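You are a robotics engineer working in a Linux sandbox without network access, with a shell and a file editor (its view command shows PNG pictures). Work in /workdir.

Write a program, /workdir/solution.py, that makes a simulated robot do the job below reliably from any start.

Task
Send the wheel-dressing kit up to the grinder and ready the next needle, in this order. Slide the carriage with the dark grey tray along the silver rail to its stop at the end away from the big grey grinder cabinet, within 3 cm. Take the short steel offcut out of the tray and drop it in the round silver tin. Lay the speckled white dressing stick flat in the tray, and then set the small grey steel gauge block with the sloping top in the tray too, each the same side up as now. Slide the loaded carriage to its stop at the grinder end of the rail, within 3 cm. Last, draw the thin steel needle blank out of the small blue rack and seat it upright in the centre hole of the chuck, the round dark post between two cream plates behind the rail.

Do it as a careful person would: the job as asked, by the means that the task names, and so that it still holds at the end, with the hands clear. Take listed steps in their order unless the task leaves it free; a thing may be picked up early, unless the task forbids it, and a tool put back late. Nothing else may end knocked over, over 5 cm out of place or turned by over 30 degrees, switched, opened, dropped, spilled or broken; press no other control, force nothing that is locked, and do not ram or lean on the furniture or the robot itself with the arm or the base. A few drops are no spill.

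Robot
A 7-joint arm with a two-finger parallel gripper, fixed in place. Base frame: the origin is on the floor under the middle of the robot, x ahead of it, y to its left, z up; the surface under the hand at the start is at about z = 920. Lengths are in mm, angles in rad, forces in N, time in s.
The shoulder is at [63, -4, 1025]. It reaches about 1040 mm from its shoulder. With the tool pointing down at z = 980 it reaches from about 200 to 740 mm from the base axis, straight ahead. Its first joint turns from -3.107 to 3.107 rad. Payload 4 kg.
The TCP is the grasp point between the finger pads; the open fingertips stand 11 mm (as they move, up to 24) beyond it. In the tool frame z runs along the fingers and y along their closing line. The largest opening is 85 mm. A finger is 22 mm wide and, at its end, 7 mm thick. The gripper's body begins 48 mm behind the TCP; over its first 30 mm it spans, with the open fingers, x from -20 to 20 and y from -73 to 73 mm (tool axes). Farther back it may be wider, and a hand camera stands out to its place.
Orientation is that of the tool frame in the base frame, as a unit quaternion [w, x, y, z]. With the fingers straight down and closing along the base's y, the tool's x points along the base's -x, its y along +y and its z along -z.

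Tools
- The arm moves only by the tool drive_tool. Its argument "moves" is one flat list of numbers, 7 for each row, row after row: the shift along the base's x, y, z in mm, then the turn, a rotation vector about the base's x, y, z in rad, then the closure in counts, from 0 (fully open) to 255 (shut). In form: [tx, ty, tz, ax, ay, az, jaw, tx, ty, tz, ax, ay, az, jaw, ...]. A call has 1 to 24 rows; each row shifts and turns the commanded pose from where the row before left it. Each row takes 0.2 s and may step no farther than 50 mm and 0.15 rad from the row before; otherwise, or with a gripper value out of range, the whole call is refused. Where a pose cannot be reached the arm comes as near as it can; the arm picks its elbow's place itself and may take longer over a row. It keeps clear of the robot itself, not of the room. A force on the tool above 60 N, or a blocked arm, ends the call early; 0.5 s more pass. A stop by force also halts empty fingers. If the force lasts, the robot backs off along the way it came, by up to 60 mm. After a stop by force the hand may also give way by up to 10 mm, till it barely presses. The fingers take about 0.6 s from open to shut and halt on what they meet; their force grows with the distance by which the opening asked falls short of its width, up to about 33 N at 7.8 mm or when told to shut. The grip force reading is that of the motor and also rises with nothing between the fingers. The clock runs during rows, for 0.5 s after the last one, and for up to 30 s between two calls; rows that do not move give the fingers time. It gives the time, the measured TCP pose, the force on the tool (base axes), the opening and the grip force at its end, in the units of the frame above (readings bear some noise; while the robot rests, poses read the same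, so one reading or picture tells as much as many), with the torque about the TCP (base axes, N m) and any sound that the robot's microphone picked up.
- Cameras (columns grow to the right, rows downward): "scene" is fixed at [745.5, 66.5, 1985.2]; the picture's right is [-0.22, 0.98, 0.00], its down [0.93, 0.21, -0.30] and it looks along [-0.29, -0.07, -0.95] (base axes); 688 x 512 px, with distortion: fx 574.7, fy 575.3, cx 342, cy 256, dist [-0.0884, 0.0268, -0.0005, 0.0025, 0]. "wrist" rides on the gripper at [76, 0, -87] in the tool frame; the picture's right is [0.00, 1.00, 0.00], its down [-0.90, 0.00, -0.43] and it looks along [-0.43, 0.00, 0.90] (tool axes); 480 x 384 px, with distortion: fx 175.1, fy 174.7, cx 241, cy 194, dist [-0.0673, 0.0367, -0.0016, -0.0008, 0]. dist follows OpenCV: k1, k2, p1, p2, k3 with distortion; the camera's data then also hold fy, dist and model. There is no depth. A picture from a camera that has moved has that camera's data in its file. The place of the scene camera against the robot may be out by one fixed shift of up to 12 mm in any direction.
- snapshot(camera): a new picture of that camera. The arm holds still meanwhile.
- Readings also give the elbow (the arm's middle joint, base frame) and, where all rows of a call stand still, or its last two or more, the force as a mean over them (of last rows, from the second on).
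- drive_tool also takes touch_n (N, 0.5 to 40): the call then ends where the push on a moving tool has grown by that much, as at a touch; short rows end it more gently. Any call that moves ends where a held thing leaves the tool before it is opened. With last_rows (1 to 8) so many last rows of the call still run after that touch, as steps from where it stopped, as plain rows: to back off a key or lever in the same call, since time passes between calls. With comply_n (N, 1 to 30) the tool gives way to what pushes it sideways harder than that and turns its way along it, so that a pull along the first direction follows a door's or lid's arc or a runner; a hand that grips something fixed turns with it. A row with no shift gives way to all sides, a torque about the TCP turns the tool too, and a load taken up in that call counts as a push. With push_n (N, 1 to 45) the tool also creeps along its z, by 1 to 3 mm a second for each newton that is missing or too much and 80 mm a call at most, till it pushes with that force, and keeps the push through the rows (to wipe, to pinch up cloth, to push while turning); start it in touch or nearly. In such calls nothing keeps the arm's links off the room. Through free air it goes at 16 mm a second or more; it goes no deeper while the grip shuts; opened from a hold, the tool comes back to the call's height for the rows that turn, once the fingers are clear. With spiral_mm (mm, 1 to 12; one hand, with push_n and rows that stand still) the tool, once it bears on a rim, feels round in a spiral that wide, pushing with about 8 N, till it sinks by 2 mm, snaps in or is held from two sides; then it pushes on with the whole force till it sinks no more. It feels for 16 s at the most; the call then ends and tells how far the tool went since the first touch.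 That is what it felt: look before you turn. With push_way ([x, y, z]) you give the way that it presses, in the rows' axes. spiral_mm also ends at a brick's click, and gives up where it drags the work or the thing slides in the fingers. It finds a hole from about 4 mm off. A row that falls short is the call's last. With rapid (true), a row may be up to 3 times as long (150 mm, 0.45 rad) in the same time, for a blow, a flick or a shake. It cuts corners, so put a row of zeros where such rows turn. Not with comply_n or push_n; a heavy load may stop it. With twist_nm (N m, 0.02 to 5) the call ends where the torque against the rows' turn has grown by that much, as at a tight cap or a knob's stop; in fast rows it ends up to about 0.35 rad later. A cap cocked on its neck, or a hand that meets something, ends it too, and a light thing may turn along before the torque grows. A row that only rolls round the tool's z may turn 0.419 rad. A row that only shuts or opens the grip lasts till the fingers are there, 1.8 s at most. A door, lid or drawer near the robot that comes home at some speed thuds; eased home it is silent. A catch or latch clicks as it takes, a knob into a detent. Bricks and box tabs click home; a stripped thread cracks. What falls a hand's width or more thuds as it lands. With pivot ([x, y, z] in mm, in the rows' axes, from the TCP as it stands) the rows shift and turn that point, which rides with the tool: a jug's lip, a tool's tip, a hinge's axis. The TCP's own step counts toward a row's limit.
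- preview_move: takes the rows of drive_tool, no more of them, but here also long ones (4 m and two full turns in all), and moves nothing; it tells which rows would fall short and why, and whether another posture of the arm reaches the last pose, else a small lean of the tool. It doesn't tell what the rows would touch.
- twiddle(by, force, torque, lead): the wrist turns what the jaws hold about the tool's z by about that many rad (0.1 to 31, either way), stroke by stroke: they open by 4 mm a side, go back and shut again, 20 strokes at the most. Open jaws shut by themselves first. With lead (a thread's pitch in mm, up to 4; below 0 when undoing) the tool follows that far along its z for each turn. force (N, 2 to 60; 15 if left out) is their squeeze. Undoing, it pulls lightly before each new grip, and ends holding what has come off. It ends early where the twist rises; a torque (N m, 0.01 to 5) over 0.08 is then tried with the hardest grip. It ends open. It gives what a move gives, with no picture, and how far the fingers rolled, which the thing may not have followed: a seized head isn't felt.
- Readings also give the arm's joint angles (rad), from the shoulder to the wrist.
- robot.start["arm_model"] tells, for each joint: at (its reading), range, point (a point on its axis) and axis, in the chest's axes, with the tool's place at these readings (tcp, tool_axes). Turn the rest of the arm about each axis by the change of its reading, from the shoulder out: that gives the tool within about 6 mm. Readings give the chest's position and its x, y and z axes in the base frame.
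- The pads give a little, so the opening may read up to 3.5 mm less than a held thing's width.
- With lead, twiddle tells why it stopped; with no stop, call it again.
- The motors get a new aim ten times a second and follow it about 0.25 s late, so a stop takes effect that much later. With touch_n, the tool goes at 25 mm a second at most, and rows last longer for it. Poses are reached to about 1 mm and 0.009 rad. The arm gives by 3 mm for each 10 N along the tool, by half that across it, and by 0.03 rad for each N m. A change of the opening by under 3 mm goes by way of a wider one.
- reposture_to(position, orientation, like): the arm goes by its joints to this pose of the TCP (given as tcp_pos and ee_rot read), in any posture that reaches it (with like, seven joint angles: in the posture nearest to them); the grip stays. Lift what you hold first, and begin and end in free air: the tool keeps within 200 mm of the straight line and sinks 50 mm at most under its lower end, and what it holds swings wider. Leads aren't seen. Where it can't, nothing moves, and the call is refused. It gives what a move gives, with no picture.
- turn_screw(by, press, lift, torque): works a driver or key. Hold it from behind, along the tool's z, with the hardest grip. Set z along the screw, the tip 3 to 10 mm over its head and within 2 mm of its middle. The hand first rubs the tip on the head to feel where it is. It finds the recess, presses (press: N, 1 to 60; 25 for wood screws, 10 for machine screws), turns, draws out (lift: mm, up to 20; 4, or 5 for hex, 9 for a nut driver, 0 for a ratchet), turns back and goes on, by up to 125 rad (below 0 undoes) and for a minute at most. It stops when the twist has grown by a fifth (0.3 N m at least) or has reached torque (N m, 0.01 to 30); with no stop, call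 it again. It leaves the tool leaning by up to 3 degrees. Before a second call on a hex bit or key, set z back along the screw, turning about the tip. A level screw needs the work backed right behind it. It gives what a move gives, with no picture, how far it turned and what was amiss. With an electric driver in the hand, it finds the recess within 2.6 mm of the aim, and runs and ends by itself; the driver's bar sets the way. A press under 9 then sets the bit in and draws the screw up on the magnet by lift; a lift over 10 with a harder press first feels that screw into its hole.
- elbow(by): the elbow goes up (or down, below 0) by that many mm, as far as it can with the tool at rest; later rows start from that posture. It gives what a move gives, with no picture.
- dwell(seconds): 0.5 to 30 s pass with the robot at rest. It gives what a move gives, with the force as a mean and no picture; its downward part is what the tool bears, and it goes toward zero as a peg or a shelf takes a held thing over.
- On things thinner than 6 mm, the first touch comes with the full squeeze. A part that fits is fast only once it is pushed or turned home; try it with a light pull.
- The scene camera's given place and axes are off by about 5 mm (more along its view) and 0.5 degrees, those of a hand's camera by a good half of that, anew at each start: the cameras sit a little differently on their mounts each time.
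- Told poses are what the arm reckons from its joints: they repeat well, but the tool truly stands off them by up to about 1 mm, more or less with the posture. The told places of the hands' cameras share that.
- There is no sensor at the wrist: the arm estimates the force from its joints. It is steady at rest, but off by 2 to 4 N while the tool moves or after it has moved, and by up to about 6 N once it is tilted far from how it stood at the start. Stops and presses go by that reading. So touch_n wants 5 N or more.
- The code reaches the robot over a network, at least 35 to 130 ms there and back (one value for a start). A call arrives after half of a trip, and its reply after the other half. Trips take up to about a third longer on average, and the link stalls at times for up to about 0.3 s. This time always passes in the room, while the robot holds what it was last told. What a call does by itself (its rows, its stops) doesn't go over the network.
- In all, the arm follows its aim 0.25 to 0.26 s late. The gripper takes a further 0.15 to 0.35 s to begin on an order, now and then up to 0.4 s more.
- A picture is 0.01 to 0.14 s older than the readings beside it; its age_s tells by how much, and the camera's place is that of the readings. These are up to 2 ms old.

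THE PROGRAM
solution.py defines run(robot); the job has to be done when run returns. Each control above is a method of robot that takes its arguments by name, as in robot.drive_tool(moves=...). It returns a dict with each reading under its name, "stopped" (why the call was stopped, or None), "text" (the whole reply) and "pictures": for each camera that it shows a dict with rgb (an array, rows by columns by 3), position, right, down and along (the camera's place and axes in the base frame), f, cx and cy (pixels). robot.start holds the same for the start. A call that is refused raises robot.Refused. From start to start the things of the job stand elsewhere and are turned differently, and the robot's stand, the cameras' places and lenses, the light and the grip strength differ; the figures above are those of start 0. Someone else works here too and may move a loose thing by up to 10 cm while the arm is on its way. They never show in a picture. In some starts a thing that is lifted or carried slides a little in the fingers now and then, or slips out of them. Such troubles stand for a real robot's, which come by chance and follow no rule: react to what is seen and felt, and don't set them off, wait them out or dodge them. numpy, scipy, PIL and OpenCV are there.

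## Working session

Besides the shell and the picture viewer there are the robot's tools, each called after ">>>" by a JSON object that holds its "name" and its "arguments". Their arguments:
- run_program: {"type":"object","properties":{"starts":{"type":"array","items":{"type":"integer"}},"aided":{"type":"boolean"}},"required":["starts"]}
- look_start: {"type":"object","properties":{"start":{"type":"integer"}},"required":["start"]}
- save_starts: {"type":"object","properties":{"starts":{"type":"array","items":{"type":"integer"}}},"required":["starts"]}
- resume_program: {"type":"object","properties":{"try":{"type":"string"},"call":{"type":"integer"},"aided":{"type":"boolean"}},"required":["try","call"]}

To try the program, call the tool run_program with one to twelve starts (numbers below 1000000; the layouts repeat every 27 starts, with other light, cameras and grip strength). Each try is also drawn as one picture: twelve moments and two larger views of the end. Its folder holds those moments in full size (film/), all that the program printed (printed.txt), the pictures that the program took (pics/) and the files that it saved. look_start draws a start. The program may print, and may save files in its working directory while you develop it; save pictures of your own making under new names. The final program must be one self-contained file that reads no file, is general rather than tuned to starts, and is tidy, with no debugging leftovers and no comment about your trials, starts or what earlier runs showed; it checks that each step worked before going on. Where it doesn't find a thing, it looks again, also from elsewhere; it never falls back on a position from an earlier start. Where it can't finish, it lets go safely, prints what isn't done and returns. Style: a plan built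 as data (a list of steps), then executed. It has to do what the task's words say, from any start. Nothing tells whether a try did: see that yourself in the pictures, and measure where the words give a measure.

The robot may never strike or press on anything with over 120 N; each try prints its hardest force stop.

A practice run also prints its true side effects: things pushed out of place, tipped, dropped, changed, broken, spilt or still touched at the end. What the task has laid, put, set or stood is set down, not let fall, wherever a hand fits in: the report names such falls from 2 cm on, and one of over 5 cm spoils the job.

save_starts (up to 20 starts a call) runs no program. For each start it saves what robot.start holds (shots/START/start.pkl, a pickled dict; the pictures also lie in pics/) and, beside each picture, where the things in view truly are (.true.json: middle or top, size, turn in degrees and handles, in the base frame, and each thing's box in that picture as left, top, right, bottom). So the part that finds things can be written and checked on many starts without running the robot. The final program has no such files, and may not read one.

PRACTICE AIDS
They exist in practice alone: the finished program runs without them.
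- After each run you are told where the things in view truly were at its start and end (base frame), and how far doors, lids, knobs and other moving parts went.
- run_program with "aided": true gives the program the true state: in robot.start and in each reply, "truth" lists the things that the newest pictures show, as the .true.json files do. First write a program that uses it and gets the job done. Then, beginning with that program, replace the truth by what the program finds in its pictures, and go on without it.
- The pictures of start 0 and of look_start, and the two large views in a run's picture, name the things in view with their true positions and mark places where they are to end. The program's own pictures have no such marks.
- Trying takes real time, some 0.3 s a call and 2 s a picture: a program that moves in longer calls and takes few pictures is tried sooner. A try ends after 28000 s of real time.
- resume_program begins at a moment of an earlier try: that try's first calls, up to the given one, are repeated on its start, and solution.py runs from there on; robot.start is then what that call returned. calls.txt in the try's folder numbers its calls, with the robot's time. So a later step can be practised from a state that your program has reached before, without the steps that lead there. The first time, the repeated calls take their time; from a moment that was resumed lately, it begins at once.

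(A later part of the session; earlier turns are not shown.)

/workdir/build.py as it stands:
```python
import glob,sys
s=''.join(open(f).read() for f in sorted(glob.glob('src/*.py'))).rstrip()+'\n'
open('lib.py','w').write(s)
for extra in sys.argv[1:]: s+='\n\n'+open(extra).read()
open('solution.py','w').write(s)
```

```bash
cd /workdir && sed -n 960,1390p solution.py
```

```text
    def move_tray(self, place):
        """Note the tray's new place; its load rides along."""
        for thing in self.things.values():
            if thing.origin[2] > TRAY_FLOOR - 1:
                thing.origin = thing.origin + self.rail.axes[:, 1] * (place - self.tray)
        self.tray = place

    def machine(self):
        columns = [Column(self.rail, *part) for part in (
            ((CHAIN_X, -31), (-450, 330), BENCH + 22),  # cable chain
            ((-31, 31), RAIL_ENDS, RAIL_TOP),           # rail
            ((-42, 42), (310, 460), BENCH + 62),        # end block and motor
            ((58, 143), (-66, 66), PLATE_TOP),          # chuck and plates
            ((60, 205), (90, 330), BENCH + 110),        # index wheel
            ((62, 190), (-285, -95), BENCH + 290),      # stack of pallets
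            ((0, 400), (455, 900), BENCH + 400),        # housing
            ((-400, 400), (-1200, -680), BENCH + 900))]  # grinder
        control_panel = Frame(self.rail.to_base([-420, -540, 0]), self.rail.yaw - 0.36)
        columns.append(Column(control_panel, (-400, 85), (-200, 25), BENCH + 400))
        if self.tray is not None:
            x, y = TRAY_OUTER
            columns += self.tray_walls() + [Column(self.tray_frame(), (-x, x), (-y, y), TRAY_FLOOR)]
        return columns

    def obstacles(self, floor=BENCH, without=None):
        """Everything that stands higher than `floor`."""
        columns = self.machine() + [thing.column() for thing in self.things.values() if thing.shape is not without]
        if RACK in self.things and NEEDLE not in self.taken:
            rack, top = self.things[RACK], BENCH + RACK.height + NEEDLE.length - RACK_DEPTH
            holes = [x for x in RACK_HOLES if np.linalg.norm(rack.to_base([x, 0, RACK.height]) - self.mouth) < 6]
            columns.append(Column(rack, (min(holes or RACK_HOLES), max(holes or RACK_HOLES)), (0, 0), top, 6))
        return [column for column in columns if column.top > floor + 1]

    def body(self):
        """Points of the hand and its load, in the tool's frame."""
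        hold, hand = self.arm.held, hand_points(self.arm.width)
        if hold is None:
            return hand
        return np.vstack([hand, (Thing(hold.shape, np.zeros(3), 0).points() - hold.pos) @ hold.rot])

    def room(self, poses, enough):
        """How far the hand and its load keep from everything on the way through the poses, up to `enough`."""
        body, columns = self.body(), self.obstacles()
        return min(clearance(pos + body @ rot.T, columns, enough) for pos, rot in self.arm.path(poses, 18))

    def clear_way(self, poses, margin):
        return all(self.arm.reaches(*pose) for pose in self.arm.path(poses, 18)) and self.room(poses, margin) >= margin

    def travel(self, pos, rot, height=TRAVEL_Z):
        """Go to a pose: straight if that is short and clear, else up, across and down, around tall things."""
        arm = self.arm
        step = 25.0 if arm.held else 40.0
        if np.linalg.norm((pos - arm.pos)[:2]) < 130 and self.clear_way([(arm.pos, arm.rot), (pos, rot)], 14):
            return arm.follow((pos, rot), step=step)

        def raised(place, attitude, farthest=np.inf):
            x, y, z = self.rail.to_local(place)
            place = self.rail.to_base([min(x, farthest), y, max(z, height)])
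            return place, arm.leaned(place, attitude)

        up, over = raised(arm.pos, arm.rot), raised(pos, rot)
        leave, enter = raised(arm.pos, arm.rot, -110), raised(pos, rot, -110)
        ways = [up, over], [up, enter, over], [up, leave, over], [up, leave, enter, over]
        way = max(ways, key=lambda poses: self.room(poses, 30) - len(poses))
        arm.follow(*(way if arm.pos[2] < height - 3 else way[1:]), step=step)
        if pos[2] < height or np.linalg.norm(pos - arm.pos) > 3:
            arm.follow((pos, rot), step=step)

    def skim(self, waypoints):
        """The way over these poses that keeps the load just clear of whatever it passes."""
        body, columns = self.body(), self.obstacles()
        poses = self.arm.path([(at_level(pos, 0), rot) for pos, rot in waypoints], 22)
        heights = [lift_needed(pos + body @ rot.T, columns, 18) for pos, rot in poses]
        heights[-1] = max(heights[-1], waypoints[-1][0][2])
        heights = ndimage.grey_closing(ndimage.maximum_filter1d(heights, 3), 5)
        return [(at_level(pos, z), rot) for (pos, rot), z in zip(poses, heights)]

    def carry(self, pos, rot):
        """Bring the held thing to a pose or over it, as low as the way allows and squarely across the tray's side."""
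        arm, rail = self.arm, self.rail
        ends = rail.to_local([arm.pos, pos])
        outer, inner = np.argsort(ends[:, 0])
        routes = [[]]
        if ends[outer, 0] < CHAIN_X < ends[inner, 0]:
            routes = [[ends[inner, 1] + y] for y in (0, 60, -60, 120)] + [ends[:, 1]]
        ways = [self.skim([(arm.pos, arm.rot), *[(rail.to_base([LANE_X, y, 0]), rot) for y in route], (pos, rot)])
                for route in routes]
        ways = [way for way in ways if all(p[2] < TRAVEL_Z and arm.reaches(p, r) for p, r in way)]
        if RACK not in self.things or not ways:
            return self.travel(pos, rot)
        arm.follow(*min(ways, key=lambda way: sum((p[2] - BENCH) ** 2 for p, _ in way)), step=25)

    def back_off(self):
        """After a setback: loosen an idle grip and rise."""
        arm = self.arm
        if not arm.held and arm.jaw == 255:
            arm.open_to(arm.width + 10)
        if arm.pos[2] < TRAVEL_Z - HOVER:
            arm.shift(UP * HOVER)

    def put_back(self):
        """Return the held thing to where it was taken."""
        arm = self.arm
        pos, rot = self.taken[arm.held.shape]
        self.travel(pos + UP * HOVER, rot)
        arm.lower(pos[2], 2.0)
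        arm.open_to(arm.width + RELEASE)
        arm.shift(UP * 2 * HOVER, 15)

    # -- looking

    def corrected(self, view):
        """The fixed camera's picture, its place corrected by what the hand's camera saw of the rail."""
        view.pos = self.rail.to_base(self.scene_rail.to_local(view.pos))
        view.axes = self.rail.axes @ self.scene_rail.axes.T @ view.axes
        return view

    def look_down(self, point, z=TRAVEL_Z, rot=None):
        """Bring the hand's camera over a point, or as near as there is room, and take a picture."""
        arm = self.arm
        if rot is None:
            roll = np.clip(arm.attitude(arm.pos, arm.rot)[2], -1.2, 1.2)
            rot = tool_rot(arm.bearing(point) + roll, -0.06)
        for _ in range(3):
            pos = at_level(point - rot @ arm.eye, z)
            rot = arm.leaned(pos, rot)
        if clearance(pos + hand_points(arm.width) @ rot.T, self.obstacles()) < 16:
            if z < TRAVEL_Z:
                return self.look_down(point, z + 15, rot)
            return self.look_down(point + unit(self.rail.to_base(REST) - pos) * 15, z, rot)
        self.travel(pos, rot)
        return arm.hand_view()

    def station_view(self, y):
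        return self.look_down(self.rail.to_base([-130, y, 0]), BENCH + 245, tool_rot(self.rail.yaw + np.pi / 2, 0.2))

    def chuck_views(self):
        for x, y in ((10, 90), (-50, 50), (35, 130)):
            yield self.look_down(self.rail.to_base([x, y, 0]), BENCH + 240, tool_rot(self.rail.yaw + 2.0, 0.2))

    def find(self, view, zone, shape, doubt=0.0, blind=0):
        if shape is OFFCUT:
            return find_rod(view, self.rail, zone, shape, self.obstacles(zone.floor, shape), 0.38 - 0.4 * doubt)
        return find_thing(view, self.rail, zone, shape, 0.6 - doubt, blind)

    def still_there(self, view, thing, blind=1):
        seen = self.find(view, zone_around(self.rail, thing.origin, 12), thing.shape, 0.24, blind)
        return seen is not None and thing.agrees(seen)

    def spot(self, view):
        """The things that a picture shows on the bench."""
        found = {}
        for shape in (RACK, TIN, STICK, BLOCK, CARDS):
            if shape not in self.taken:
                thing = self.find(view, CARDS_ZONE if shape is CARDS else BENCH_ZONE, shape)
                if thing:
                    found[shape] = thing
                    view.hide(thing.points(30, 1))
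        return found

    def search(self, view, shape, doubt=0.0):
        """Look for a thing on the bench, in the tray and on the rail; note what else is on the bench."""
        found = self.spot(deepcopy(view) if shape is OFFCUT else view)
        if view.pos[2] < BENCH + 450:
            self.things.update(found)
        if shape in found:
            return found[shape]
        for other, thing in self.things.items():
            if other is not shape and other in self.taken:
                view.hide(thing.points(30, 1))
        zones = [self.tray_zone() if shape is OFFCUT else BENCH_ZONE]
        if shape in self.taken:
            zones = [self.tray_zone(), BENCH_ZONE, RAIL_ZONE]
        things = [find_block(view, self.rail, zone, 0.6 - doubt) if shape is BLOCK and shape in self.taken
                  else self.find(view, zone, shape, doubt) for zone in zones]
        return max(filter(None, things), key=lambda thing: thing.score, default=None)

    def sweep(self, shape):
        """Pictures along the whole bench, outwards from where the thing was lost, or from the hand."""
        arm, rail = self.arm, self.rail
        here = rail.to_local(arm.parted[0] if shape in self.taken else arm.pos)[1]
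        for x, ys in ((-130, range(-420, 421, 140)), (-60, range(-350, 351, 140))):
            for y in sorted(ys, key=lambda y: abs(y - here - 30)):
                yield self.look_down(rail.to_base([x, y, 0]), rot=tool_rot(rail.yaw + np.pi / 2, 0.05))

    def guesses(self, shape):
        """Places where a thing may be, the likeliest first."""
        if shape in self.things:
            yield self.things[shape].origin
        overview = [] if shape is OFFCUT else [self.corrected(self.arm.scene_view())]
        for view in chain(overview, self.sweep(shape)):
            thing = self.search(view, shape, 0.1)
            if thing:
                yield thing.origin

    def locate(self, shape):
        """Find a thing and measure it from straight above."""
        for guess in self.guesses(shape):
            for aside in ([0, 0, 0], [-45, 25, 0], [35, -35, 0], [0, 0, 0]):
                view = self.look_down(guess + aside, BENCH + 130 if shape is OFFCUT else TRAVEL_Z)
                thing = self.search(view, shape)
                if thing:
                    self.things[shape], guess = thing, thing.origin
                    if np.linalg.norm((guess - view.pos)[:2]) < 70:
                        return thing
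        self.things.pop(shape, None)
        raise Setback(f"the {shape.name} is nowhere to be seen")

    def locate_tray(self, way):
        """Measure where the tray is, from above the end that is pushed to send it that way."""
        rot = tool_rot(self.rail.yaw + way * np.pi / 2)
        for x in (-45, -15, -75):
            view = self.look_down(self.rail.to_base([x, self.tray - way * 80, 0]), rot=rot)
            expected, seen = self.tray, find_tray(view, self.rail)
            if seen is not None and abs(seen - expected) < 30:
                return self.move_tray(seen)
            if seen is None:
                seen = find_tray(self.corrected(self.arm.scene_view()), self.rail)
            if seen is not None:
                self.move_tray(seen)
        raise Setback("the tray cannot be made out")

    # -- gripping and setting down

    def grasp_options(self, thing):
        """Ways to take a thing, as (cost, yaw, gripped width, offset, edging, pitch, cant, opening, height).

        A block on its side is best taken by its ends, with the camera over its sloping face.
        A stick that lies along the cable chain can only be taken by its top.
        """
        shape, thin = thing.shape, thing.shape is OFFCUT
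        ways = [(0, 0, shape.width, shape.length)]
        if thin:
            ways += [(14, askew, shape.width, shape.width) for askew in (-ASKEW, ASKEW)]
        if shape.length < 65:
            ways += [(17 if thin else 5, np.pi / 2, shape.length, shape.width)]
        pitches, cants = np.arange(-4, 5) * 0.15, [0] if thin else np.linspace(-0.24, 0.24, 5)
        for (cost, yaw, width, length), flip, notch, pitch, cant, spare in product(
                ways, (0, np.pi), range(-3, 4), pitches, cants, (18, 10)):
            offset = notch * (7 if thin else 0.08 * length)
            edging = np.clip(offset, -length / 2 - 4.5, length / 2 + 4.5) - offset
            low_corner = np.sign(pitch) * (offset + edging) + FINGER_HALF - 7 * abs(pitch)
            if thin and pitch and abs(low_corner - 1) > max(length / 2 - 6, 2.5):
                continue
            roll = wrap(thing.yaw + yaw + flip - self.arm.bearing(thing.origin))
            cost += (1 + thin) * abs(notch) + 5 * abs(pitch) + 30 * abs(cant) + (18 - spare + abs(roll)) / 5
            if shape.taper and (yaw + flip != np.pi / 2 or pitch < 0):
                cost += 30
            opening = width + spare + 2 * FINGER_HALF * np.tan(ASKEW) * (abs(yaw) == ASKEW)
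            for height in (0, shape.height - 4) if shape is STICK and not (pitch or cant) else (0,):
                yield cost + 3 * height, yaw + flip, width, offset, edging, pitch, cant, opening, height

    def misses_near(self, pos, reach):
        return sum(np.linalg.norm(pos - missed) < reach for missed in self.missed)

    def plan_grasp(self, thing):
        """The plainest grasp that the arm reaches and that keeps the hand clear of the rest."""
        others = nearby(thing.origin, self.obstacles(thing.origin[2], thing.shape))
        best, lowest = None, np.inf
        for cost, yaw, width, offset, edging, pitch, cant, opening, height in sorted(self.grasp_options(thing)):
            if cost >= lowest:
                break
            rot, tip = tool_rot(yaw, pitch, cant), finger_reach(width)
            rise = 2.5 + FINGER_HALF * abs(np.sin(pitch)) + (opening / 2 + FINGER_THICK) * abs(np.sin(cant))
            pad = heading(yaw) * offset + UP * (height + rise - 7 * rot[2, 2])
            pos, rot = thing.to_base(pad - (tip - 7) * rot[:, 2]), thing.axes @ rot
            if not (self.arm.reaches(pos, rot) and self.arm.reaches(pos + UP * HOVER, rot)):
                continue
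            hand = pos + hand_points(opening) @ rot.T
            between = pos + lattice([0], spread(-opening / 2, opening / 2, 2), [tip]) @ rot.T
            slide = heading(thing.yaw + yaw) * edging
            gap = clearance(np.vstack([hand, between]), others, 14)
            if edging:
                gap = min(gap, clearance(hand + slide, others, 14) + 5)
            cost += (14 - gap) ** 2 / 8 + 8 * self.misses_near(pos, 4)
            if gap > 1 and cost < lowest and clearance(hand, [thing.column()], 2) > 1:
                level = tool_rot(yaw, pitch)
                hold = Hold(thing.shape, width, pad + heading(yaw) * edging - (tip - 7) * level[:, 2], level)
                best, lowest = Grasp(pos, rot, opening, slide - UP * height / 4, hold), cost
        if best is None:
            raise Setback(f"the hand does not fit around the {thing.shape.name}")
        return best

    def pick(self, shape):
        """Find a thing, look once more from just above it, and take it."""
        arm, thing, before = self.arm, self.locate(shape), None
        for _ in range(4):
            grasp = self.plan_grasp(thing)
            arm.open_to(grasp.opening)
            self.travel(grasp.pos + UP * HOVER, grasp.rot)
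            if self.still_there(arm.hand_view(), thing) or (before and thing.agrees(before)):
                break
            before, thing = thing, self.locate(shape)
        else:
            raise Setback(f"the {shape.name} does not stay put")
        self.missed.append(grasp.pos)
        self.come_down(grasp)
        if grasp.edging.any():
            arm.shift(grasp.edging, 1.0, 6)
        self.close_on(grasp.hold._replace(pos=grasp.hold.pos + UP * (arm.pos - grasp.pos)))
        arm.shift(UP * 20, 10)

    def come_down(self, grasp):
        """Lower the open hand: for the thin offcut by feeling the floor; after misses a shallower grip will do."""
        arm, shape, z = self.arm, grasp.hold.shape, grasp.pos[2]
        if shape is OFFCUT:
            growth = (finger_reach(grasp.hold.width) - finger_reach(grasp.opening)) * -grasp.rot[2, 2]
            contact = z - 2.5 - growth
            arm.lower(contact + 8) or arm.lower(contact - 8, 1.0, 6)
            if abs(arm.pos[2] - contact) > 3.5:
                raise Setback(f"the fingers did not come down beside the {shape.name}")
            arm.shift(UP * (max(growth, 0) + 0.6))
        elif arm.lower(z) and arm.pos[2] > z + min(4 * len(self.missed), shape.face / 2):
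            raise Setback(f"the fingers met something beside the {shape.name}")

    def close_on(self, hold):
        self.arm.shut()
        if not max(hold.width - 5, 0.4) < self.arm.width < hold.width + 3:
            raise Setback(f"the fingers did not close on the {hold.shape.name}")
        self.arm.held = hold._replace(width=self.arm.width)
        self.tries, self.missed = 0, []
        self.things = {shape: thing for shape, thing in self.things.items() if thing.shape is not hold.shape}
        self.taken[hold.shape] = self.arm.pos, self.arm.rot

    def plan_place(self, wish):
        """A place in the tray for the held thing, near `wish`, with room for it and for the hand."""
        hold, tray = self.arm.held, self.tray_frame()
        others = nearby(tray.origin, self.obstacles(TRAY_FLOOR))
        hand = hand_points(hold.width + RELEASE)
        spots = product(np.arange(-27, 28, 3), np.arange(-90, 91, 6), np.arange(4) * np.pi / 2)
        best, lowest = None, np.inf
        for cost, x, y, yaw in sorted((np.hypot(x - wish[0], y - wish[1]) / 20, x, y, yaw) for x, y, yaw in spots):
            if cost >= lowest:
                break
            thing = Thing(hold.shape, tray.to_base([x, y, 0]), tray.yaw + yaw)
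            pos, rot = thing.to_base(hold.pos), thing.axes @ hold.rot
            room = min(self.margin_in_tray(thing), clearance(thing.points(), others, 14))
            cost += (14 - room) ** 2 / 10 + 0.1 * np.linalg.norm(
                self.arm.attitude(pos, rot) - self.arm.attitude(self.arm.pos, self.arm.rot))
            if room < 3 or cost >= lowest or not all(self.arm.reaches(pos + UP * z, rot) for z in (0, HOVER)):
                continue
            gap = clearance(pos + hand @ rot.T, others, 8)
            cost += (8 - gap) ** 2 / 8
            if gap > 1 and cost < lowest:
                best, lowest = thing, cost
        if best is None:
            raise Setback(f"there is no room in the tray for the {hold.shape.name}")
        return best

    def margin_in_tray(self, thing):
        return (TRAY_INNER - abs(self.tray_frame().to_local(thing.points())[:, :2])).min()

    def set_down(self, thing):
        """Lower the held thing until it bears at that place, and let go."""
        arm, hold = self.arm, self.arm.held
        pos, rot = thing.to_base(hold.pos), thing.axes @ hold.rot
        self.carry(pos + UP * 25, rot)
        arm.lower(pos[2] + 10) or arm.lower(pos[2] - 6, 1.5, 7)
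        self.things[thing.shape] = thing
        arm.open_to(arm.width + RELEASE)
        arm.shift(UP * HOVER, 15)

    def lay_aside(self, yaw, suits=lambda place, rot: True):
        """Set the held thing on the open bench, to be taken anew; `yaw` is its turn from the rail's frame."""
        arm, hold, body, others = self.arm, self.arm.held, self.body(), self.obstacles()

        def pose(place):
            return place.to_base(hold.pos), place.axes @ hold.rot

        def cost(place):
            turning = np.linalg.norm(arm.attitude(*pose(place)) - arm.attitude(arm.pos, arm.rot))
            return np.linalg.norm(place.origin - arm.pos) / 20 + turning - clearance(place.points(30), others, 70)

        def free(pos, rot):
            return arm.reaches(pos, rot) and clearance(pos + body @ rot.T, others, 15) > 14

        places = [Thing(hold.shape, self.rail.to_base([x, y, BENCH]), self.rail.yaw + yaw + flip)
                  for x, y, flip in product((-160, -120, -210), range(-300, 301, 25), (0, np.pi))]
        places = sorted((place for place in places if free(*pose(place))), key=cost)
        if not places:
            raise Setback(f"there is no room on the bench for the {hold.shape.name}")
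        self.set_down(next((place for place in places if suits(place, pose(place)[1])), places[0]))
        del self.things[hold.shape]


# ---------------------------------------------------------------- the steps

def views_along(arm, band):
    """Pictures from the hand, high beside the rail."""
    for y in (160, 240, 80, 0):
        pos = band.to_base([-55, y, BENCH + 250])
        arm.follow((pos, arm.leaned(pos, tool_rot(band.yaw + 2.0, 0.2))))
        yield arm.hand_view()


def find_machine(arm):
    """Calibrate the hand's camera and find the rail's frame roughly; also gives the fixed camera's picture."""
    arm.raise_elbow()
    for y in (np.clip(arm.pos[1], -110, 250), 260, -110):
        pos = np.array([380.0, y, BENCH + 270])
        arm.shift(pos - arm.pos, 40)
        arm.unwind(pos, tool_rot(np.pi / 2))
        arm.calibrate()
        overview = arm.scene_view()
        band = find_rail(overview)
        if band and arm.mount is not None:
            for view in chain([overview], views_along(arm, band)):
                rail = find_chuck(view, band)
                if rail:
                    return rail, overview
    raise Setback("the rail and the chuck cannot be made out")


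def survey(job):
    """Measure the machine from near, and find the loose things."""
    rail, overview = find_machine(job.arm)
    job.rail = job.scene_rail = rail
    views = [job.station_view(y) for y in STATIONS]
    rail = refine_rail(views, rail)
    if rail is None:
        raise Setback("the rail cannot be made out from near")
    bores = (find_bore(view, rail.to_base([CHUCK_X, 0, CHUCK_TOP]), 35) for view in job.chuck_views())
    job.bore = next((bore for bore in bores if bore is not None), None)
    if job.bore is None:
        raise Setback("the chuck cannot be made out from near")
    job.rail = Frame(rail.to_base([0, rail.to_local(job.bore)[1], 0]), rail.yaw)
    overview = job.corrected(overview)
    trays = [tray for tray in (find_tray(view, job.rail) for view in views[:2] + [overview]) if tray is not None]
    if not trays:
        raise Setback("the tray cannot be made out")
    job.tray = np.median(trays)
```

```bash
cd /workdir && sed -n 1390,1830p solution.py
```

```text
    job.tray = np.median(trays)
    sightings = sorted((thing for view in views for thing in job.spot(view).values()), key=lambda thing: thing.score)
    job.things = {**job.spot(overview), **{thing.shape: thing for thing in sightings}}


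def surveyed(job):
    return job.rail is not None and job.tray is not None


def slide_carriage(job, way, short=0):
    """Push the tray's end with the shut fingers until the carriage is felt to stop, or is `short` of its stop."""
    arm, rail = job.arm, job.rail
    job.locate_tray(way)
    ahead = rail.axes[:, 1] * way
    behind = TRAY_OUTER[1] + FINGER_HALF
    start = rail.to_base([TRAY_X - 33, job.tray - way * (behind + 14), TRAY_RIM - 13 + finger_reach(0)])
    arm.shut()
    job.travel(start + UP * 25, tool_rot(rail.yaw + way * np.pi / 2))
    if arm.lower(start[2]):
        raise Setback("the fingers met something behind the tray")

    def room():
        return way * (STOPS[way] - rail.to_local(arm.pos)[1]) - behind

    arm.shift(ahead * max(room() - short - 12, 1), 45, touch=22)
    for _ in range(0 if short else 6):
        before = arm.pos
        if arm.shift(ahead * 45, 2, touch=18) and (arm.pos - before) @ ahead < 3:
            break
        if room() > 60:
            arm.shift(ahead * (room() - 12), 45, touch=22)
    job.move_tray(STOPS[way] - way * room())
    arm.shift(-ahead * 12)
    arm.shift(UP * HOVER)


def carriage_at_stop(job, way):
    job.locate_tray(way)
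    return job.tray_at(way)


def kit_at_stop(job, way):
    if not carriage_at_stop(job, way):
        return False
    unseen = [STICK, BLOCK]
    for x, y in ((-30, 30), (10, 0), (-70, 0), (-20, -30)):
        view = job.look_down(job.tray_frame().to_base([x, y, 0]), rot=tool_rot(job.rail.yaw + 0.9, 0.1))
        unseen = [shape for shape in unseen if not job.find(view, job.tray_zone(), shape, 0.15, 1)]
        if not unseen:
            return True
    return False


def take(job, shape):
    """Pick a thing up. After a miss, gain room: see just where the needle stands, then move the carriage aside."""
    job.tries += 1
    if job.tries == 2:
        locate_needle(job)
    in_tray = shape in job.things and job.things[shape].origin[2] > TRAY_FLOOR - 1
    if job.tries > 2 and not in_tray and job.tray > ASIDE + 50:
        slide_carriage(job, TO_GRINDER, short=ASIDE - STOPS[TO_GRINDER])
    job.pick(shape)


def scrap_offcut(job):
    arm = job.arm
    tin = job.locate(TIN)
    if not arm.held:
        if OFFCUT in job.taken and offcut_in_tin(job):
            return
        job.things.setdefault(OFFCUT, Thing(OFFCUT, job.tray_frame().origin, 0))
        take(job, OFFCUT)
    fall = 14 if arm.width < 10 else TIN.height + 2
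    for _ in range(4):
        pos = tin.origin + UP * (finger_reach(arm.width) + fall)
        hand, others = hand_points(arm.width + 2 * RELEASE), job.obstacles(without=TIN)
        rot = tool_rot(job.rail.yaw + max(np.linspace(-1.8, 1.8, 13), key=lambda roll: clearance(
            pos + hand @ tool_rot(job.rail.yaw + roll).T, others, 20) - abs(roll)))
        pos += rot[:, 0] * (arm.held.pos @ arm.held.rot[:, 0]) / 2
        job.carry(pos + UP * (TIN.height + 35 - fall), rot)
        if job.still_there(arm.hand_view(), tin, 2):
            break
        tin = job.locate(TIN)
    else:
        raise Setback("the tin does not stay put")
    if arm.lower(pos[2], touch=6) and arm.pos[2] > pos[2] + max(TIN.height - 8 - fall, 4):
        raise Setback("the hand met the tin")
    arm.open_to(arm.width + RELEASE)
    arm.shift(UP * 65, 20)


def offcut_in_tin(job):
    """Whether the offcut shows in the tin or, where glare hides it, was felt in the fingers until let go there."""
    tin = job.locate(TIN)
    floor = tin.origin + UP * 4.5
    for height, aside in product((165, 90), ([0, 0, 0], [-40, 0, 0], [20, 35, 0], [20, -35, 0])):
        view = job.look_down(floor + aside, BENCH + height)
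        for reach, radius, least in ((14, 19, 0.16), (34, 33, 0.53)):
            rod = find_rod(view, job.rail, zone_around(job.rail, floor, reach), OFFCUT, [], least)
            if rod and np.linalg.norm(rod.origin - floor) < radius:
                return True
    x, y, z = tin.to_local(job.arm.parted[0])
    return np.hypot(x, y) < 20 and z < TIN.height + 30


def rolled_over(hold):
    """The hold that sets a block, taken up on its side, on the edge of its foot, so that it settles on that."""
    edge, roll = [0, -hold.shape.width / 2, 0], turn([ROLL_OVER - np.arcsin(hold.rot[1, 2]), 0, 0])
    return hold._replace(pos=edge + roll @ (hold.pos - edge), rot=roll @ hold.rot)


def load_tray(job, shape, wish):
    """Put a thing in the tray; by way of the open bench if it lay on its side or the carriage had to make room."""
    arm = job.arm
    for _ in range(3):
        if not arm.held:
            if job.tries == 0 and not job.tray_at(AWAY):
                slide_carriage(job, AWAY)
                if not carriage_at_stop(job, AWAY):
                    raise Setback("the carriage is not back at its stop")
            take(job, shape)
        if arm.held.shape is shape and job.tray_at(AWAY):
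            return job.set_down(job.plan_place(wish))
        if arm.held.shape in BLOCK_ON_SIDE and arm.held.rot[1, 0] > 0.7:
            arm.held = rolled_over(arm.held)
        job.lay_aside(np.pi / 2 if arm.held.shape is shape else 0)
    raise Setback(f"the {shape.name} does not come to lie upright and free")


def lies_in_tray(job, shape, _wish=None):
    thing = job.locate(shape)
    return thing.shape is shape and thing.origin[2] > TRAY_FLOOR - 1 and job.margin_in_tray(thing) > 2


def locate_needle(job):
    """The needle in the rack: the mouth of its hole, its own place there and its way up; or None."""
    for side in (55, 85):
        rack = job.locate(RACK)
        rot = tool_rot(job.arm.bearing(rack.origin) + 1.5)
        views = [job.look_down(rack.origin + [x, side, 0], TRAVEL_Z - 10, rot) for x in (-75, 0, 75)]
        *needle, score = find_upright(views, rack.to_base(lattice(RACK_HOLES, [0], [RACK.height])))
        if score > 0.33:
            job.mouth = needle[0]
            return needle
    return None


def close_on_needle(job, grip, tip, downward):
    """Shut the fingers; note in the tool's frame the grip, the end in view and the way to the needle's lower end."""
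    arm = job.arm
    job.grip, job.tip = ([grip, tip] - arm.pos) @ arm.rot
    out, _, down = job.tip - job.grip
    rot = tool_rot(0, np.arctan2(out, down) - np.pi / 2)
    job.close_on(Hold(NEEDLE, NEEDLE.width, [NEEDLE.length / 2, 0, 0] - rot @ job.tip, rot))
    job.downward = downward @ arm.rot


def draw_needle(job, mouth, place, axis):
    """Take the needle with a leaning hand, so that the camera sees its lower end, and draw it out."""
    arm = job.arm
    rots = [tool_rot(arm.bearing(mouth) + roll, NEEDLE_PITCH) for roll in np.arange(2.7, 0, -0.3)]
    rot = max(rots, key=lambda r: arm.reaches(place + UP * 33, r))
    across = rot[:, 1]
    axis = unit(axis - across * (axis @ across))
    place = place - across * ((place - mouth) @ across)
    grip = place + axis * 33
    pos = grip - 5 * rot[:, 2]
    arm.open_to(30)
    job.travel(pos + UP * 80, rot)
    if not job.still_there(arm.hand_view(), job.things[RACK]):
        raise Setback("the rack has moved")
    if arm.lower(pos[2] + 8):
        raise Setback("the fingers met something at the rack")
    arm.follow((pos, rot), step=8)
    close_on_needle(job, grip, place - axis * RACK_DEPTH, -axis)
    arm.shift(axis * (RACK_DEPTH + 10), 8)


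def locate_fallen_needle(job):
    """Look along the bench for thin lines, and at each from several sides, until one proves to be the needle."""
    chain_links, *hidden = job.machine()
    for view in job.sweep(NEEDLE):
        for _ in range(3):
            parts = [find_rod(view, job.rail, zone, NEEDLE_PART, [c for c in hidden if c.top > zone.floor + 1], 0.55)
                     for zone in (BENCH_ZONE, RAIL_ZONE)]
            part = max(filter(None, parts), key=lambda thing: thing.score, default=None)
            if part is None:
                break
            rot = tool_rot(job.arm.bearing(part.origin) + wrap(part.yaw - job.arm.bearing(part.origin), np.pi))
            sides = [job.look_down(part.to_base([0, y, 0]), BENCH + 160, rot) for y in (-55, 0, 55)]
            rod = fit_needle([view] + sides, part)
            if rod.score > 0.45:
                return rod
            hidden.append(part.column())
    raise Setback("the needle is nowhere to be seen")


def needle_grasps(rod, ends, pitches, butts, cants, bites):
    """Ways to take a lying needle with the fingers' corners, as (cost, position, attitude, grip, tip)."""
    for end, pitch, butt, cant, bite, aside in product(ends, pitches, butts, cants, bites, (0, -3, 3, -6, 6)):
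        way = end * rod.way
        across = turn(way * cant) @ unit(np.cross(UP, way))
        axes = np.stack([way, across, np.cross(way, across)], 1)
        rot = axes @ tool_rot(0, pitch - np.pi / 2)
        grip = rod.middle + across * aside - way * (NEEDLE.length / 2 - butt)
        pos = grip - bite * axes[:, 2] - rot @ [-FINGER_HALF, 0, finger_reach(0)]
        cost = 2 * np.arccos(-rot[2, 2]) + 4 * abs(pitch - pitches[0]) + abs(butt - butts[0]) / 20
        yield cost + 4 * abs(cant) + 10 / bite + aside ** 2 / 6, pos, rot, grip, grip + way * (NEEDLE.length - butt)


def best_needle_grasp(job, options, sink):
    """The best of these grasps, or None if the hand would sink deeper than that into something in all."""
    others, best, lowest = job.obstacles(), None, np.inf
    for cost, pos, rot, grip, tip in sorted(options, key=lambda option: option[0]):
        if cost >= lowest:
            break
        hand = pos + hand_points(NEEDLE_OPENING) @ rot.T
        if hand[:, 2].min() < BENCH - 1 or not all(job.arm.reaches(pos + UP * z, rot) for z in (0, 2 * HOVER)):
            continue
        cost += (12 - clearance(hand + UP * 8, others, 12)) ** 2 / 12 + 8 * job.misses_near(pos, 20)
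        if cost < lowest and min(clearance(hand + UP * z, others, 2) for z in (sink, HOVER / 2, HOVER)) > 1:
            best, lowest = (pos, rot, grip, tip), cost
    return best


def working_grasp(job, rod):
    """A grasp near the top of a needle that lies flat, with its lower end in the camera's view; or None."""
    return best_needle_grasp(job, needle_grasps(rod, [1], (0.7, 0.85), (35, 25, 15), [0], [NEEDLE.width / 2]), -6)


def any_grasp(job, rod):
    butts, cants = (60, 45, 75, 30, 90, 14, 106), spread(-0.5, 0.5, 0.25)
    return best_needle_grasp(job, needle_grasps(rod, (-1, 1), (1.15, 1.0, 0.8), butts, cants, (1.5, 4, 7)), 5)


def flat_needle(middle, way):
    return Rod(at_level(middle, BENCH + NEEDLE.width / 2), unit(at_level(way, 0)), 1.0)


def lift_needle(job, rod, pos, rot, grip, tip):
    """Come down astride the needle; the fingers bear lightly on what it lies on, lest they ride over it."""
    arm = job.arm
    arm.open_to(NEEDLE_OPENING)
    job.travel(pos + UP * HOVER, rot)
    job.missed.append(pos)
    touched = arm.lower(pos[2] + 8) or arm.lower(pos[2] - 6, 1.0, 6)
    if arm.pos[2] > pos[2] + 6:
        raise Setback("the fingers met something beside the needle")
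    if touched:
        arm.shift(-UP * 2.3)
    close_on_needle(job, grip, tip, rod.way)
    arm.shift(UP * HOVER, 8)


def lower_end_first(job, rod):
    """The fallen needle, pointing to its lower end: it falls as it hung, and topples the way that it was carried."""
    pos, rot = job.arm.parted
    carried = pos - job.taken[NEEDLE][0]
    likely = rot @ job.downward - carried / max(2 * np.linalg.norm(carried), 100)
    return rod._replace(way=rod.way if rod.way @ at_level(likely, 0) > 0 else -rod.way)


def pick_fallen_needle(job):
    """Take the needle with a working grasp; where it lies awkwardly, lay it on the open bench first."""
    for _ in range(3):
        rod = lower_end_first(job, locate_fallen_needle(job))
        if rod.middle[2] < BENCH + 7:
            rod = flat_needle(rod.middle, rod.way)
            grasp = working_grasp(job, rod)
            if grasp and len(job.missed) < 2:
                return lift_needle(job, rod, *grasp)
        grasp = any_grasp(job, rod)
        if grasp is None:
            raise Setback("the hand does not fit around the needle")
        lift_needle(job, rod, *grasp)
        job.lay_aside(np.pi / 2, lambda place, rot: working_grasp(job, flat_needle(place.origin, rot @ job.downward)))
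    raise Setback("the needle does not come to lie flat and free")


def take_needle(job):
    """Get the needle into the hand: from the rack, or from where it has fallen."""
    standing = locate_needle(job)
    if standing:
        draw_needle(job, *standing)
    elif NEEDLE in job.taken:
        pick_fallen_needle(job)
    else:
        raise Setback("no needle is to be seen in the rack")


def hang_needle(job, yaws, target):
    """A pose in which the held needle hangs plumb; `target` tells where its end goes for a tool's attitude."""
    arm, (out, _, down) = job.arm, job.tip - job.grip
    for yaw in yaws:
        rot = tool_rot(yaw, np.arctan2(out, down))
        pos = target(rot) - rot @ job.tip
        if arm.reaches(pos, rot) and arm.reaches(pos - UP * 60, rot):
            return pos, rot
    raise Setback("the arm cannot hold the needle plumb there")


def sight_tip(job, length_known):
    """Measure where the held needle ends, with the bright rail behind it."""
    arm, known, backdrop = job.arm, job.tip, job.rail.to_base([0, -20, RAIL_TOP])
    for slid in (0, 15, 35, -12):
        job.tip = known + unit(known - job.grip) * slid
        pos, rot = hang_needle(job, job.rail.yaw + np.arange(1.95, 2.9, 0.15),
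                               lambda r: extend_to(backdrop, backdrop + r @ (job.tip - arm.eye), RAIL_TOP + 42))
        job.travel(pos, rot, pos[2])
        view, tip = arm.hand_view(), arm.pos + arm.rot @ job.tip
        seen = find_tip(view, job.rail, tip)
        if seen is not None:
            sight = seen - view.pos
            if length_known or np.linalg.norm(seen - tip) < 3:
                seen = view.at_height(seen, tip[2])
            else:
                seen = view.pos + sight * np.linalg.norm((tip - view.pos)[:2]) / np.linalg.norm(sight[:2])
            job.tip = arm.rot.T @ (seen - arm.pos)
            return
    job.tip = known
    raise Setback("the end of the needle cannot be made out")


def aim_needle(job, nudge):
    """Bring the needle's end just over the chuck's hole, or by `nudge` beside it."""
    arm = job.arm
    for aside in ([0, 0, 20], [0, 14, 20], [8, -8, 35]):
        pos, rot = hang_needle(job, arm.bearing(job.bore) + np.arange(2.7, 1.1, -0.25), lambda _: job.bore + aside)
        arm.follow((at_level(arm.pos, pos[2]), arm.leaned(at_level(arm.pos, pos[2]), arm.rot)), (pos, rot), step=20)
        bore = find_bore(arm.hand_view(), job.bore, 10)
        if bore is not None:
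            break
    else:
        raise Setback("the chuck's hole cannot be made out")
    job.bore = bore
    for _ in range(3):
        miss = bore + job.rail.axes @ [*nudge, 8] - (arm.pos + arm.rot @ job.tip)
        if np.linalg.norm(miss * [1, 1, 0.2]) < 0.4:
            break
        arm.shift(miss, 4)


def insert_needle(job):
    """Lower the needle into the hole; where it meets the chuck's face, that tells its length better."""
    arm = job.arm
    for number, nudge in enumerate(NUDGES):
        if number % 3 == 0:
            sight_tip(job, length_known=number > 0)
        aim_needle(job, nudge)
        arm.lower(arm.pos[2] - 20, 1.0, 6) or arm.lower(arm.pos[2] - 36, 2.0, 7)
        tip = arm.pos + arm.rot @ job.tip
        if tip[2] < CHUCK_TOP - 18:
            return
        job.tip = arm.rot.T @ (extend_to(arm.pos + arm.rot @ arm.eye, tip, CHUCK_TOP) - arm.pos)
        arm.shift(UP * 20, 6)
    raise Setback("the needle does not go into the chuck")


def seat_needle(job):
    arm = job.arm
    if not arm.held:
        if NEEDLE in job.taken and needle_seated(job):
            return
        take_needle(job)
    try:
        insert_needle(job)
        arm.part()
    finally:
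        if not arm.held:
            arm.open_to(25)
            arm.shift(UP * 75 - heading(arm.bearing(arm.pos)) * 35, 15)


def needle_seated(job):
    return find_upright(list(job.chuck_views()), [job.bore])[3] > 0.33


def withdraw(job):
    job.travel(job.rail.to_base(REST), job.arm.rot)


def hands_clear(job):
    return job.arm.held is None and job.arm.pos[2] > TRAVEL_Z


# ---------------------------------------------------------------- the plan

Step = namedtuple("Step", "text act check args", defaults=[()])

PLAN = [
    Step("look over the bench", survey, surveyed),
    Step("slide the carriage to its stop away from the grinder", slide_carriage, carriage_at_stop, (AWAY,)),
    Step("drop the offcut in the tin", scrap_offcut, offcut_in_tin),
    Step("lay the dressing stick in the tray", load_tray, lies_in_tray, (STICK, (-21, 24))),
    Step("set the gauge block in the tray", load_tray, lies_in_tray, (BLOCK, (18, -66))),
    Step("slide the carriage to its stop at the grinder", slide_carriage, kit_at_stop, (TO_GRINDER,)),
    Step("seat the needle in the chuck", seat_needle, needle_seated),
    Step("take the hand away", withdraw, hands_clear),
]
ATTEMPTS = 10


def attempt(job, step):
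    for number in range(ATTEMPTS):
        try:
            if number:
                job.back_off()
            step.act(job, *step.args)
            if step.check(job, *step.args):
                return True
            print(f"{step.text}: the check failed")
        except (Setback, job.arm.robot.Refused) as trouble:
            print(f"{step.text}: {trouble}")
    return False


def give_up(job):
    try:
        job.back_off()
        if job.arm.held:
            job.put_back()
        if job.rail:
            withdraw(job)
    except (Setback, job.arm.robot.Refused) as trouble:
        print(f"While letting go: {trouble}")


def run(robot):
    job = Job(robot)
    for number, step in enumerate(PLAN):
        if not attempt(job, step):
            give_up(job)
            print("Not done: " + "; ".join(left.text for left in PLAN[number:]))
            return
        print(f"Done: {step.text}")
```

```bash
cd /workdir && sed -i 's/    chain_links, \*hidden = job.machine()/    _cable_chain, *hidden = job.machine()/' src/60_steps.py && python3 build.py && cp -r src src_039 && python3 -c "import solution" && cmp lib.py solution.py && echo plain
```

```text
plain
```

>>> {"name": "run_program", "arguments": {"starts": [2000,2001,2002,2003,2004,2005,2006,2007,2008,2009,2010,2011]}}

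```text
start 2000: the program ran to its end; ended at 325 s after 145 calls; force stops 0; side effects: none; picture: runs/039_start2000/film.png
truly, at the start (base frame, mm): shuttle carriage middle [583.0, -100.0, 978.0], slid to 250.0 (shut 0.0, open 600.0); steel offcut middle [580.0, -120.0, 986.0], turned 0.0 degrees; scrap tin middle [451.0, -137.0, 945.0], turned 16.0 degrees; white dressing stick middle [444.0, 212.0, 932.0], turned -108.0 degrees; shuttle tray top [581.0, -100.0, 984.0], turned -90.0 degrees; angle gauge block middle [428.0, 393.0, 932.0], turned -85.0 degrees; needle blank middle [366.0, 62.0, 986.0], turned -90.0 degrees; index chuck bore top [685.0, 167.0, 1000.0], turned -90.0 degrees; blue needle rack middle [400.0, 64.0, 942.0], turned 0.0 degrees; needle pallet middle [710.0, -21.0, 1176.0], turned -90.0 degrees; needle pallet middle [711.0, -22.0, 1196.0], turned -90.0 degrees; needle pallet middle [710.0, -22.0, 1135.0], turned -90.0 degrees; needle pallet middle [711.0, -21.0, 1114.0], turned -91.0 degrees; needle pallet middle [710.0, -23.0, 1094.0], turned -90.0 degrees; needle pallet middle [711.0, -22.0, 1073.0], turned -90.0 degrees; needle pallet middle [710.0, -21.0, 1053.0], turned -90.0 degrees
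truly, at the end (base frame, mm): shuttle carriage middle [583.0, -350.0, 978.0], slid to -0.0 (shut 0.0, open 600.0); steel offcut middle [452.0, -136.0, 927.0], turned -90.0 degrees; scrap tin middle [451.0, -137.0, 945.0], turned 16.0 degrees; white dressing stick middle [560.0, -329.0, 996.0], turned -90.0 degrees; shuttle tray top [581.0, -350.0, 984.0], turned -90.0 degrees; angle gauge block middle [591.0, -429.0, 996.0], turned -90.0 degrees; needle blank middle [685.0, 167.0, 1059.0], turned -86.0 degrees; index chuck bore top [685.0, 167.0, 1000.0], turned -90.0 degrees; blue needle rack middle [401.0, 64.0, 942.0], turned -1.0 degrees; index chuck middle [685.0, 167.0, 1006.0], turned to 0.0 degrees (shut 0.0, open 240.0); needle pallet middle [710.0, -21.0, 1176.0], turned -90.0 degrees; needle pallet middle [710.0, -22.0, 1135.0], turned -90.0 degrees; needle pallet middle [711.0, -23.0, 1155.0], turned -89.0 degrees; needle pallet middle [711.0, -22.0, 1196.0], turned -90.0 degrees; needle pallet middle [711.0, -21.0, 1114.0], turned -91.0 degrees; needle pallet middle [710.0, -23.0, 1094.0], turned -90.0 degrees
truly, parts that move: shuttle carriage slides from 0 (shut) to 600 (open) mm: 250 at the start, -0 to 600 on the way, -0 at the end; index chuck turns from 0 (shut) to 240 (open) degrees: 0 at the start, 0 to 0 on the way, 0 at the end; white index wheel turns from 0 (shut) to 240 (open) degrees: 0 at the start, 0 to 0 on the way, 0 at the end; speed switch turns from 0 (shut) to 90 (open) degrees: 0 at the start, 0 to 0 on the way, 0 at the end; mode switch turns from 0 (shut) to 90 (open) degrees: 0 at the start, 0 to 0 on the way, 0 at the end
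Done: look over the bench
Done: slide the carriage to its stop away from the grinder
Done: drop the offcut in the tin
Done: lay the dressing stick in the tray
set the gauge block in the tray: the gauge block slipped out of the fingers
Done: set the gauge block in the tray
Done: slide the carriage to its stop at the grinder
Done: seat the needle in the chuck
Done: take the hand away

start 2001: the program ran to its end; ended at 324 s after 149 calls; force stops 0; side effects: none; picture: runs/039_start2001/film.png
truly, at the start (base frame, mm): shuttle carriage middle [583.0, -100.0, 978.0], slid to 250.0 (shut 0.0, open 600.0); steel offcut middle [580.0, -120.0, 986.0], turned 0.0 degrees; scrap tin middle [320.0, -244.0, 945.0], turned 57.0 degrees; white dressing stick middle [372.0, 202.0, 932.0], turned 155.0 degrees; shuttle tray top [581.0, -100.0, 984.0], turned -90.0 degrees; angle gauge block middle [356.0, 412.0, 932.0], turned -156.0 degrees; needle blank middle [366.0, 59.0, 986.0], turned -90.0 degrees; index chuck bore top [685.0, 167.0, 1000.0], turned -90.0 degrees; speed switch middle [165.0, -373.0, 1100.0], turned to 0.0 degrees (shut 0.0, open 90.0); coolant switch middle [66.0, -336.0, 1100.0], turned to 0.0 degrees (shut 0.0, open 90.0); mode switch middle [165.0, -373.0, 1000.0], turned to 0.0 degrees (shut 0.0, open 90.0); lamp switch middle [-37.0, -297.0, 1100.0], turned to 90.0 degrees (shut 0.0, open 90.0); blue needle rack middle [400.0, 61.0, 942.0], turned 0.0 degrees
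truly, at the end (base frame, mm): shuttle carriage middle [583.0, -350.0, 978.0], slid to -0.0 (shut 0.0, open 600.0); steel offcut middle [322.0, -244.0, 927.0], turned -88.0 degrees; scrap tin middle [320.0, -244.0, 945.0], turned 57.0 degrees; white dressing stick middle [562.0, -334.0, 996.0], turned 90.0 degrees; shuttle tray top [581.0, -350.0, 984.0], turned -90.0 degrees; angle gauge block middle [596.0, -433.0, 996.0], turned 90.0 degrees; needle blank middle [685.0, 167.0, 1059.0], turned -87.0 degrees; index chuck bore top [685.0, 167.0, 1000.0], turned -90.0 degrees; blue needle rack middle [400.0, 58.0, 942.0], turned 2.0 degrees; index chuck middle [685.0, 167.0, 1006.0], turned to 0.0 degrees (shut 0.0, open 240.0); needle pallet middle [710.0, -21.0, 1176.0], turned -91.0 degrees; needle pallet middle [710.0, -22.0, 1135.0], turned -90.0 degrees; needle pallet middle [711.0, -23.0, 1155.0], turned -90.0 degrees; needle pallet middle [711.0, -22.0, 1196.0], turned -90.0 degrees; needle pallet middle [711.0, -21.0, 1114.0], turned -91.0 degrees; needle pallet middle [710.0, -23.0, 1094.0], turned -90.0 degrees
truly, parts that move: shuttle carriage slides from 0 (shut) to 600 (open) mm: 250 at the start, -0 to 600 on the way, -0 at the end; speed switch turns from 0 (shut) to 90 (open) degrees: 0 at the start, 0 to 0 on the way, 0 at the end; coolant switch turns from 0 (shut) to 90 (open) degrees: 0 at the start, 0 to 0 on the way, 0 at the end; mode switch turns from 0 (shut) to 90 (open) degrees: 0 at the start, 0 to 0 on the way, 0 at the end; lamp switch turns from 0 (shut) to 90 (open) degrees: 90 at the start, 90 to 90 on the way, 90 at the end; start button slides from 0 (shut) to 4 (open) mm: -0 at the start, -0 to -0 on the way, -0 at the end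; index chuck turns from 0 (shut) to 240 (open) degrees: 0 at the start, 0 to 0 on the way, 0 at the end; white index wheel turns from 0 (shut) to 240 (open) degrees: 0 at the start, 0 to 0 on the way, 0 at the end
Done: look over the bench
Done: slide the carriage to its stop away from the grinder
Done: drop the offcut in the tin
Done: lay the dressing stick in the tray
Done: set the gauge block in the tray
Done: slide the carriage to its stop at the grinder
Done: seat the needle in the chuck
Done: take the hand away

start 2002: the program ran to its end; ended at 370 s after 190 calls; force stops 0; side effects: none; picture: runs/039_start2002/film.png
truly, at the start (base frame, mm): shuttle carriage middle [583.0, -100.0, 978.0], slid to 250.0 (shut 0.0, open 600.0); steel offcut middle [580.0, -120.0, 986.0], turned 0.0 degrees; scrap tin middle [426.0, -40.0, 945.0], turned 10.0 degrees; white dressing stick middle [307.0, 295.0, 932.0], turned -92.0 degrees; shuttle tray top [581.0, -100.0, 984.0], turned -90.0 degrees; angle gauge block middle [477.0, 345.0, 932.0], turned -85.0 degrees; index chuck bore top [685.0, 167.0, 1000.0], turned -90.0 degrees; blue needle rack middle [400.0, 54.0, 942.0], turned 0.0 degrees; needle pallet middle [711.0, -22.0, 1196.0], turned -90.0 degrees; needle pallet middle [710.0, -21.0, 1176.0], turned -90.0 degrees; needle pallet middle [710.0, -22.0, 1135.0], turned -90.0 degrees; needle pallet middle [711.0, -21.0, 1114.0], turned -91.0 degrees; needle pallet middle [710.0, -23.0, 1094.0], turned -90.0 degrees; needle pallet middle [711.0, -22.0, 1073.0], turned -90.0 degrees; needle pallet middle [710.0, -21.0, 1053.0], turned -90.0 degrees; index chuck middle [685.0, 167.0, 1006.0], turned to 0.0 degrees (shut 0.0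, open 240.0)
truly, at the end (base frame, mm): shuttle carriage middle [583.0, -350.0, 978.0], slid to -0.0 (shut 0.0, open 600.0); steel offcut middle [430.0, -39.0, 926.0], turned -90.0 degrees; scrap tin middle [426.0, -40.0, 945.0], turned 10.0 degrees; white dressing stick middle [559.0, -326.0, 996.0], turned -90.0 degrees; shuttle tray top [581.0, -350.0, 984.0], turned -90.0 degrees; angle gauge block middle [589.0, -428.0, 996.0], turned -90.0 degrees; needle blank middle [683.0, 167.0, 1059.0], turned -87.0 degrees; index chuck bore top [685.0, 167.0, 1000.0], turned -90.0 degrees; blue needle rack middle [400.0, 55.0, 942.0], turned -1.0 degrees; index chuck middle [685.0, 167.0, 1006.0], turned to 0.0 degrees (shut 0.0, open 240.0); needle pallet middle [710.0, -21.0, 1176.0], turned -90.0 degrees; needle pallet middle [710.0, -22.0, 1135.0], turned -90.0 degrees; needle pallet middle [711.0, -23.0, 1155.0], turned -89.0 degrees; needle pallet middle [711.0, -22.0, 1196.0], turned -90.0 degrees; needle pallet middle [711.0, -21.0, 1114.0], turned -91.0 degrees; needle pallet middle [710.0, -23.0, 1094.0], turned -90.0 degrees
truly, parts that move: shuttle carriage slides from 0 (shut) to 600 (open) mm: 250 at the start, -0 to 600 on the way, -0 at the end; index chuck turns from 0 (shut) to 240 (open) degrees: 0 at the start, 0 to 0 on the way, 0 at the end; white index wheel turns from 0 (shut) to 240 (open) degrees: 0 at the start, 0 to 0 on the way, 0 at the end; speed switch turns from 0 (shut) to 90 (open) degrees: 0 at the start, 0 to 0 on the way, 0 at the end; mode switch turns from 0 (shut) to 90 (open) degrees: 0 at the start, 0 to 0 on the way, 0 at the end; start button slides from 0 (shut) to 4 (open) mm: -0 at the start, -0 to -0 on the way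, -0 at the end; stop button slides from 0 (shut) to 4 (open) mm: -0 at the start, -0 to -0 on the way, -0 at the end
look over the bench: the arm did not get where it was sent
Done: look over the bench
Done: slide the carriage to its stop away from the grinder
drop the offcut in the tin: the offcut slipped out of the fingers
Done: drop the offcut in the tin
Done: lay the dressing stick in the tray
Done: set the gauge block in the tray
Done: slide the carriage to its stop at the grinder
Done: seat the needle in the chuck
Done: take the hand away

start 2003: the program ran to its end; ended at 348 s after 205 calls; force stops 0; side effects: rack was pushed out of place; picture: runs/039_start2003/film.png
truly, at the start (base frame, mm): shuttle carriage middle [583.0, -100.0, 978.0], slid to 250.0 (shut 0.0, open 600.0); steel offcut middle [580.0, -120.0, 986.0], turned 0.0 degrees; scrap tin middle [400.0, -89.0, 945.0], turned -78.0 degrees; white dressing stick middle [496.0, 375.0, 932.0], turned 99.0 degrees; shuttle tray top [581.0, -100.0, 984.0], turned -90.0 degrees; angle gauge block middle [363.0, 308.0, 932.0], turned -178.0 degrees; needle blank middle [406.0, 98.0, 986.0], turned -90.0 degrees; index chuck bore top [685.0, 167.0, 1000.0], turned -90.0 degrees; start button middle [163.0, -378.0, 1220.0], slid to -0.0 (shut 0.0, open 4.0); speed switch middle [165.0, -373.0, 1100.0], turned to 0.0 degrees (shut 0.0, open 90.0); mode switch middle [165.0, -373.0, 1000.0], turned to 0.0 degrees (shut 0.0, open 90.0); coolant switch middle [66.0, -336.0, 1100.0], turned to 0.0 degrees (shut 0.0, open 90.0); needle pallet middle [710.0, -21.0, 1176.0], turned -91.0 degrees; needle pallet middle [711.0, -22.0, 1196.0], turned -90.0 degrees; needle pallet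 middle [711.0, -23.0, 1155.0], turned -90.0 degrees; sponge middle [712.0, -300.0, 936.0]
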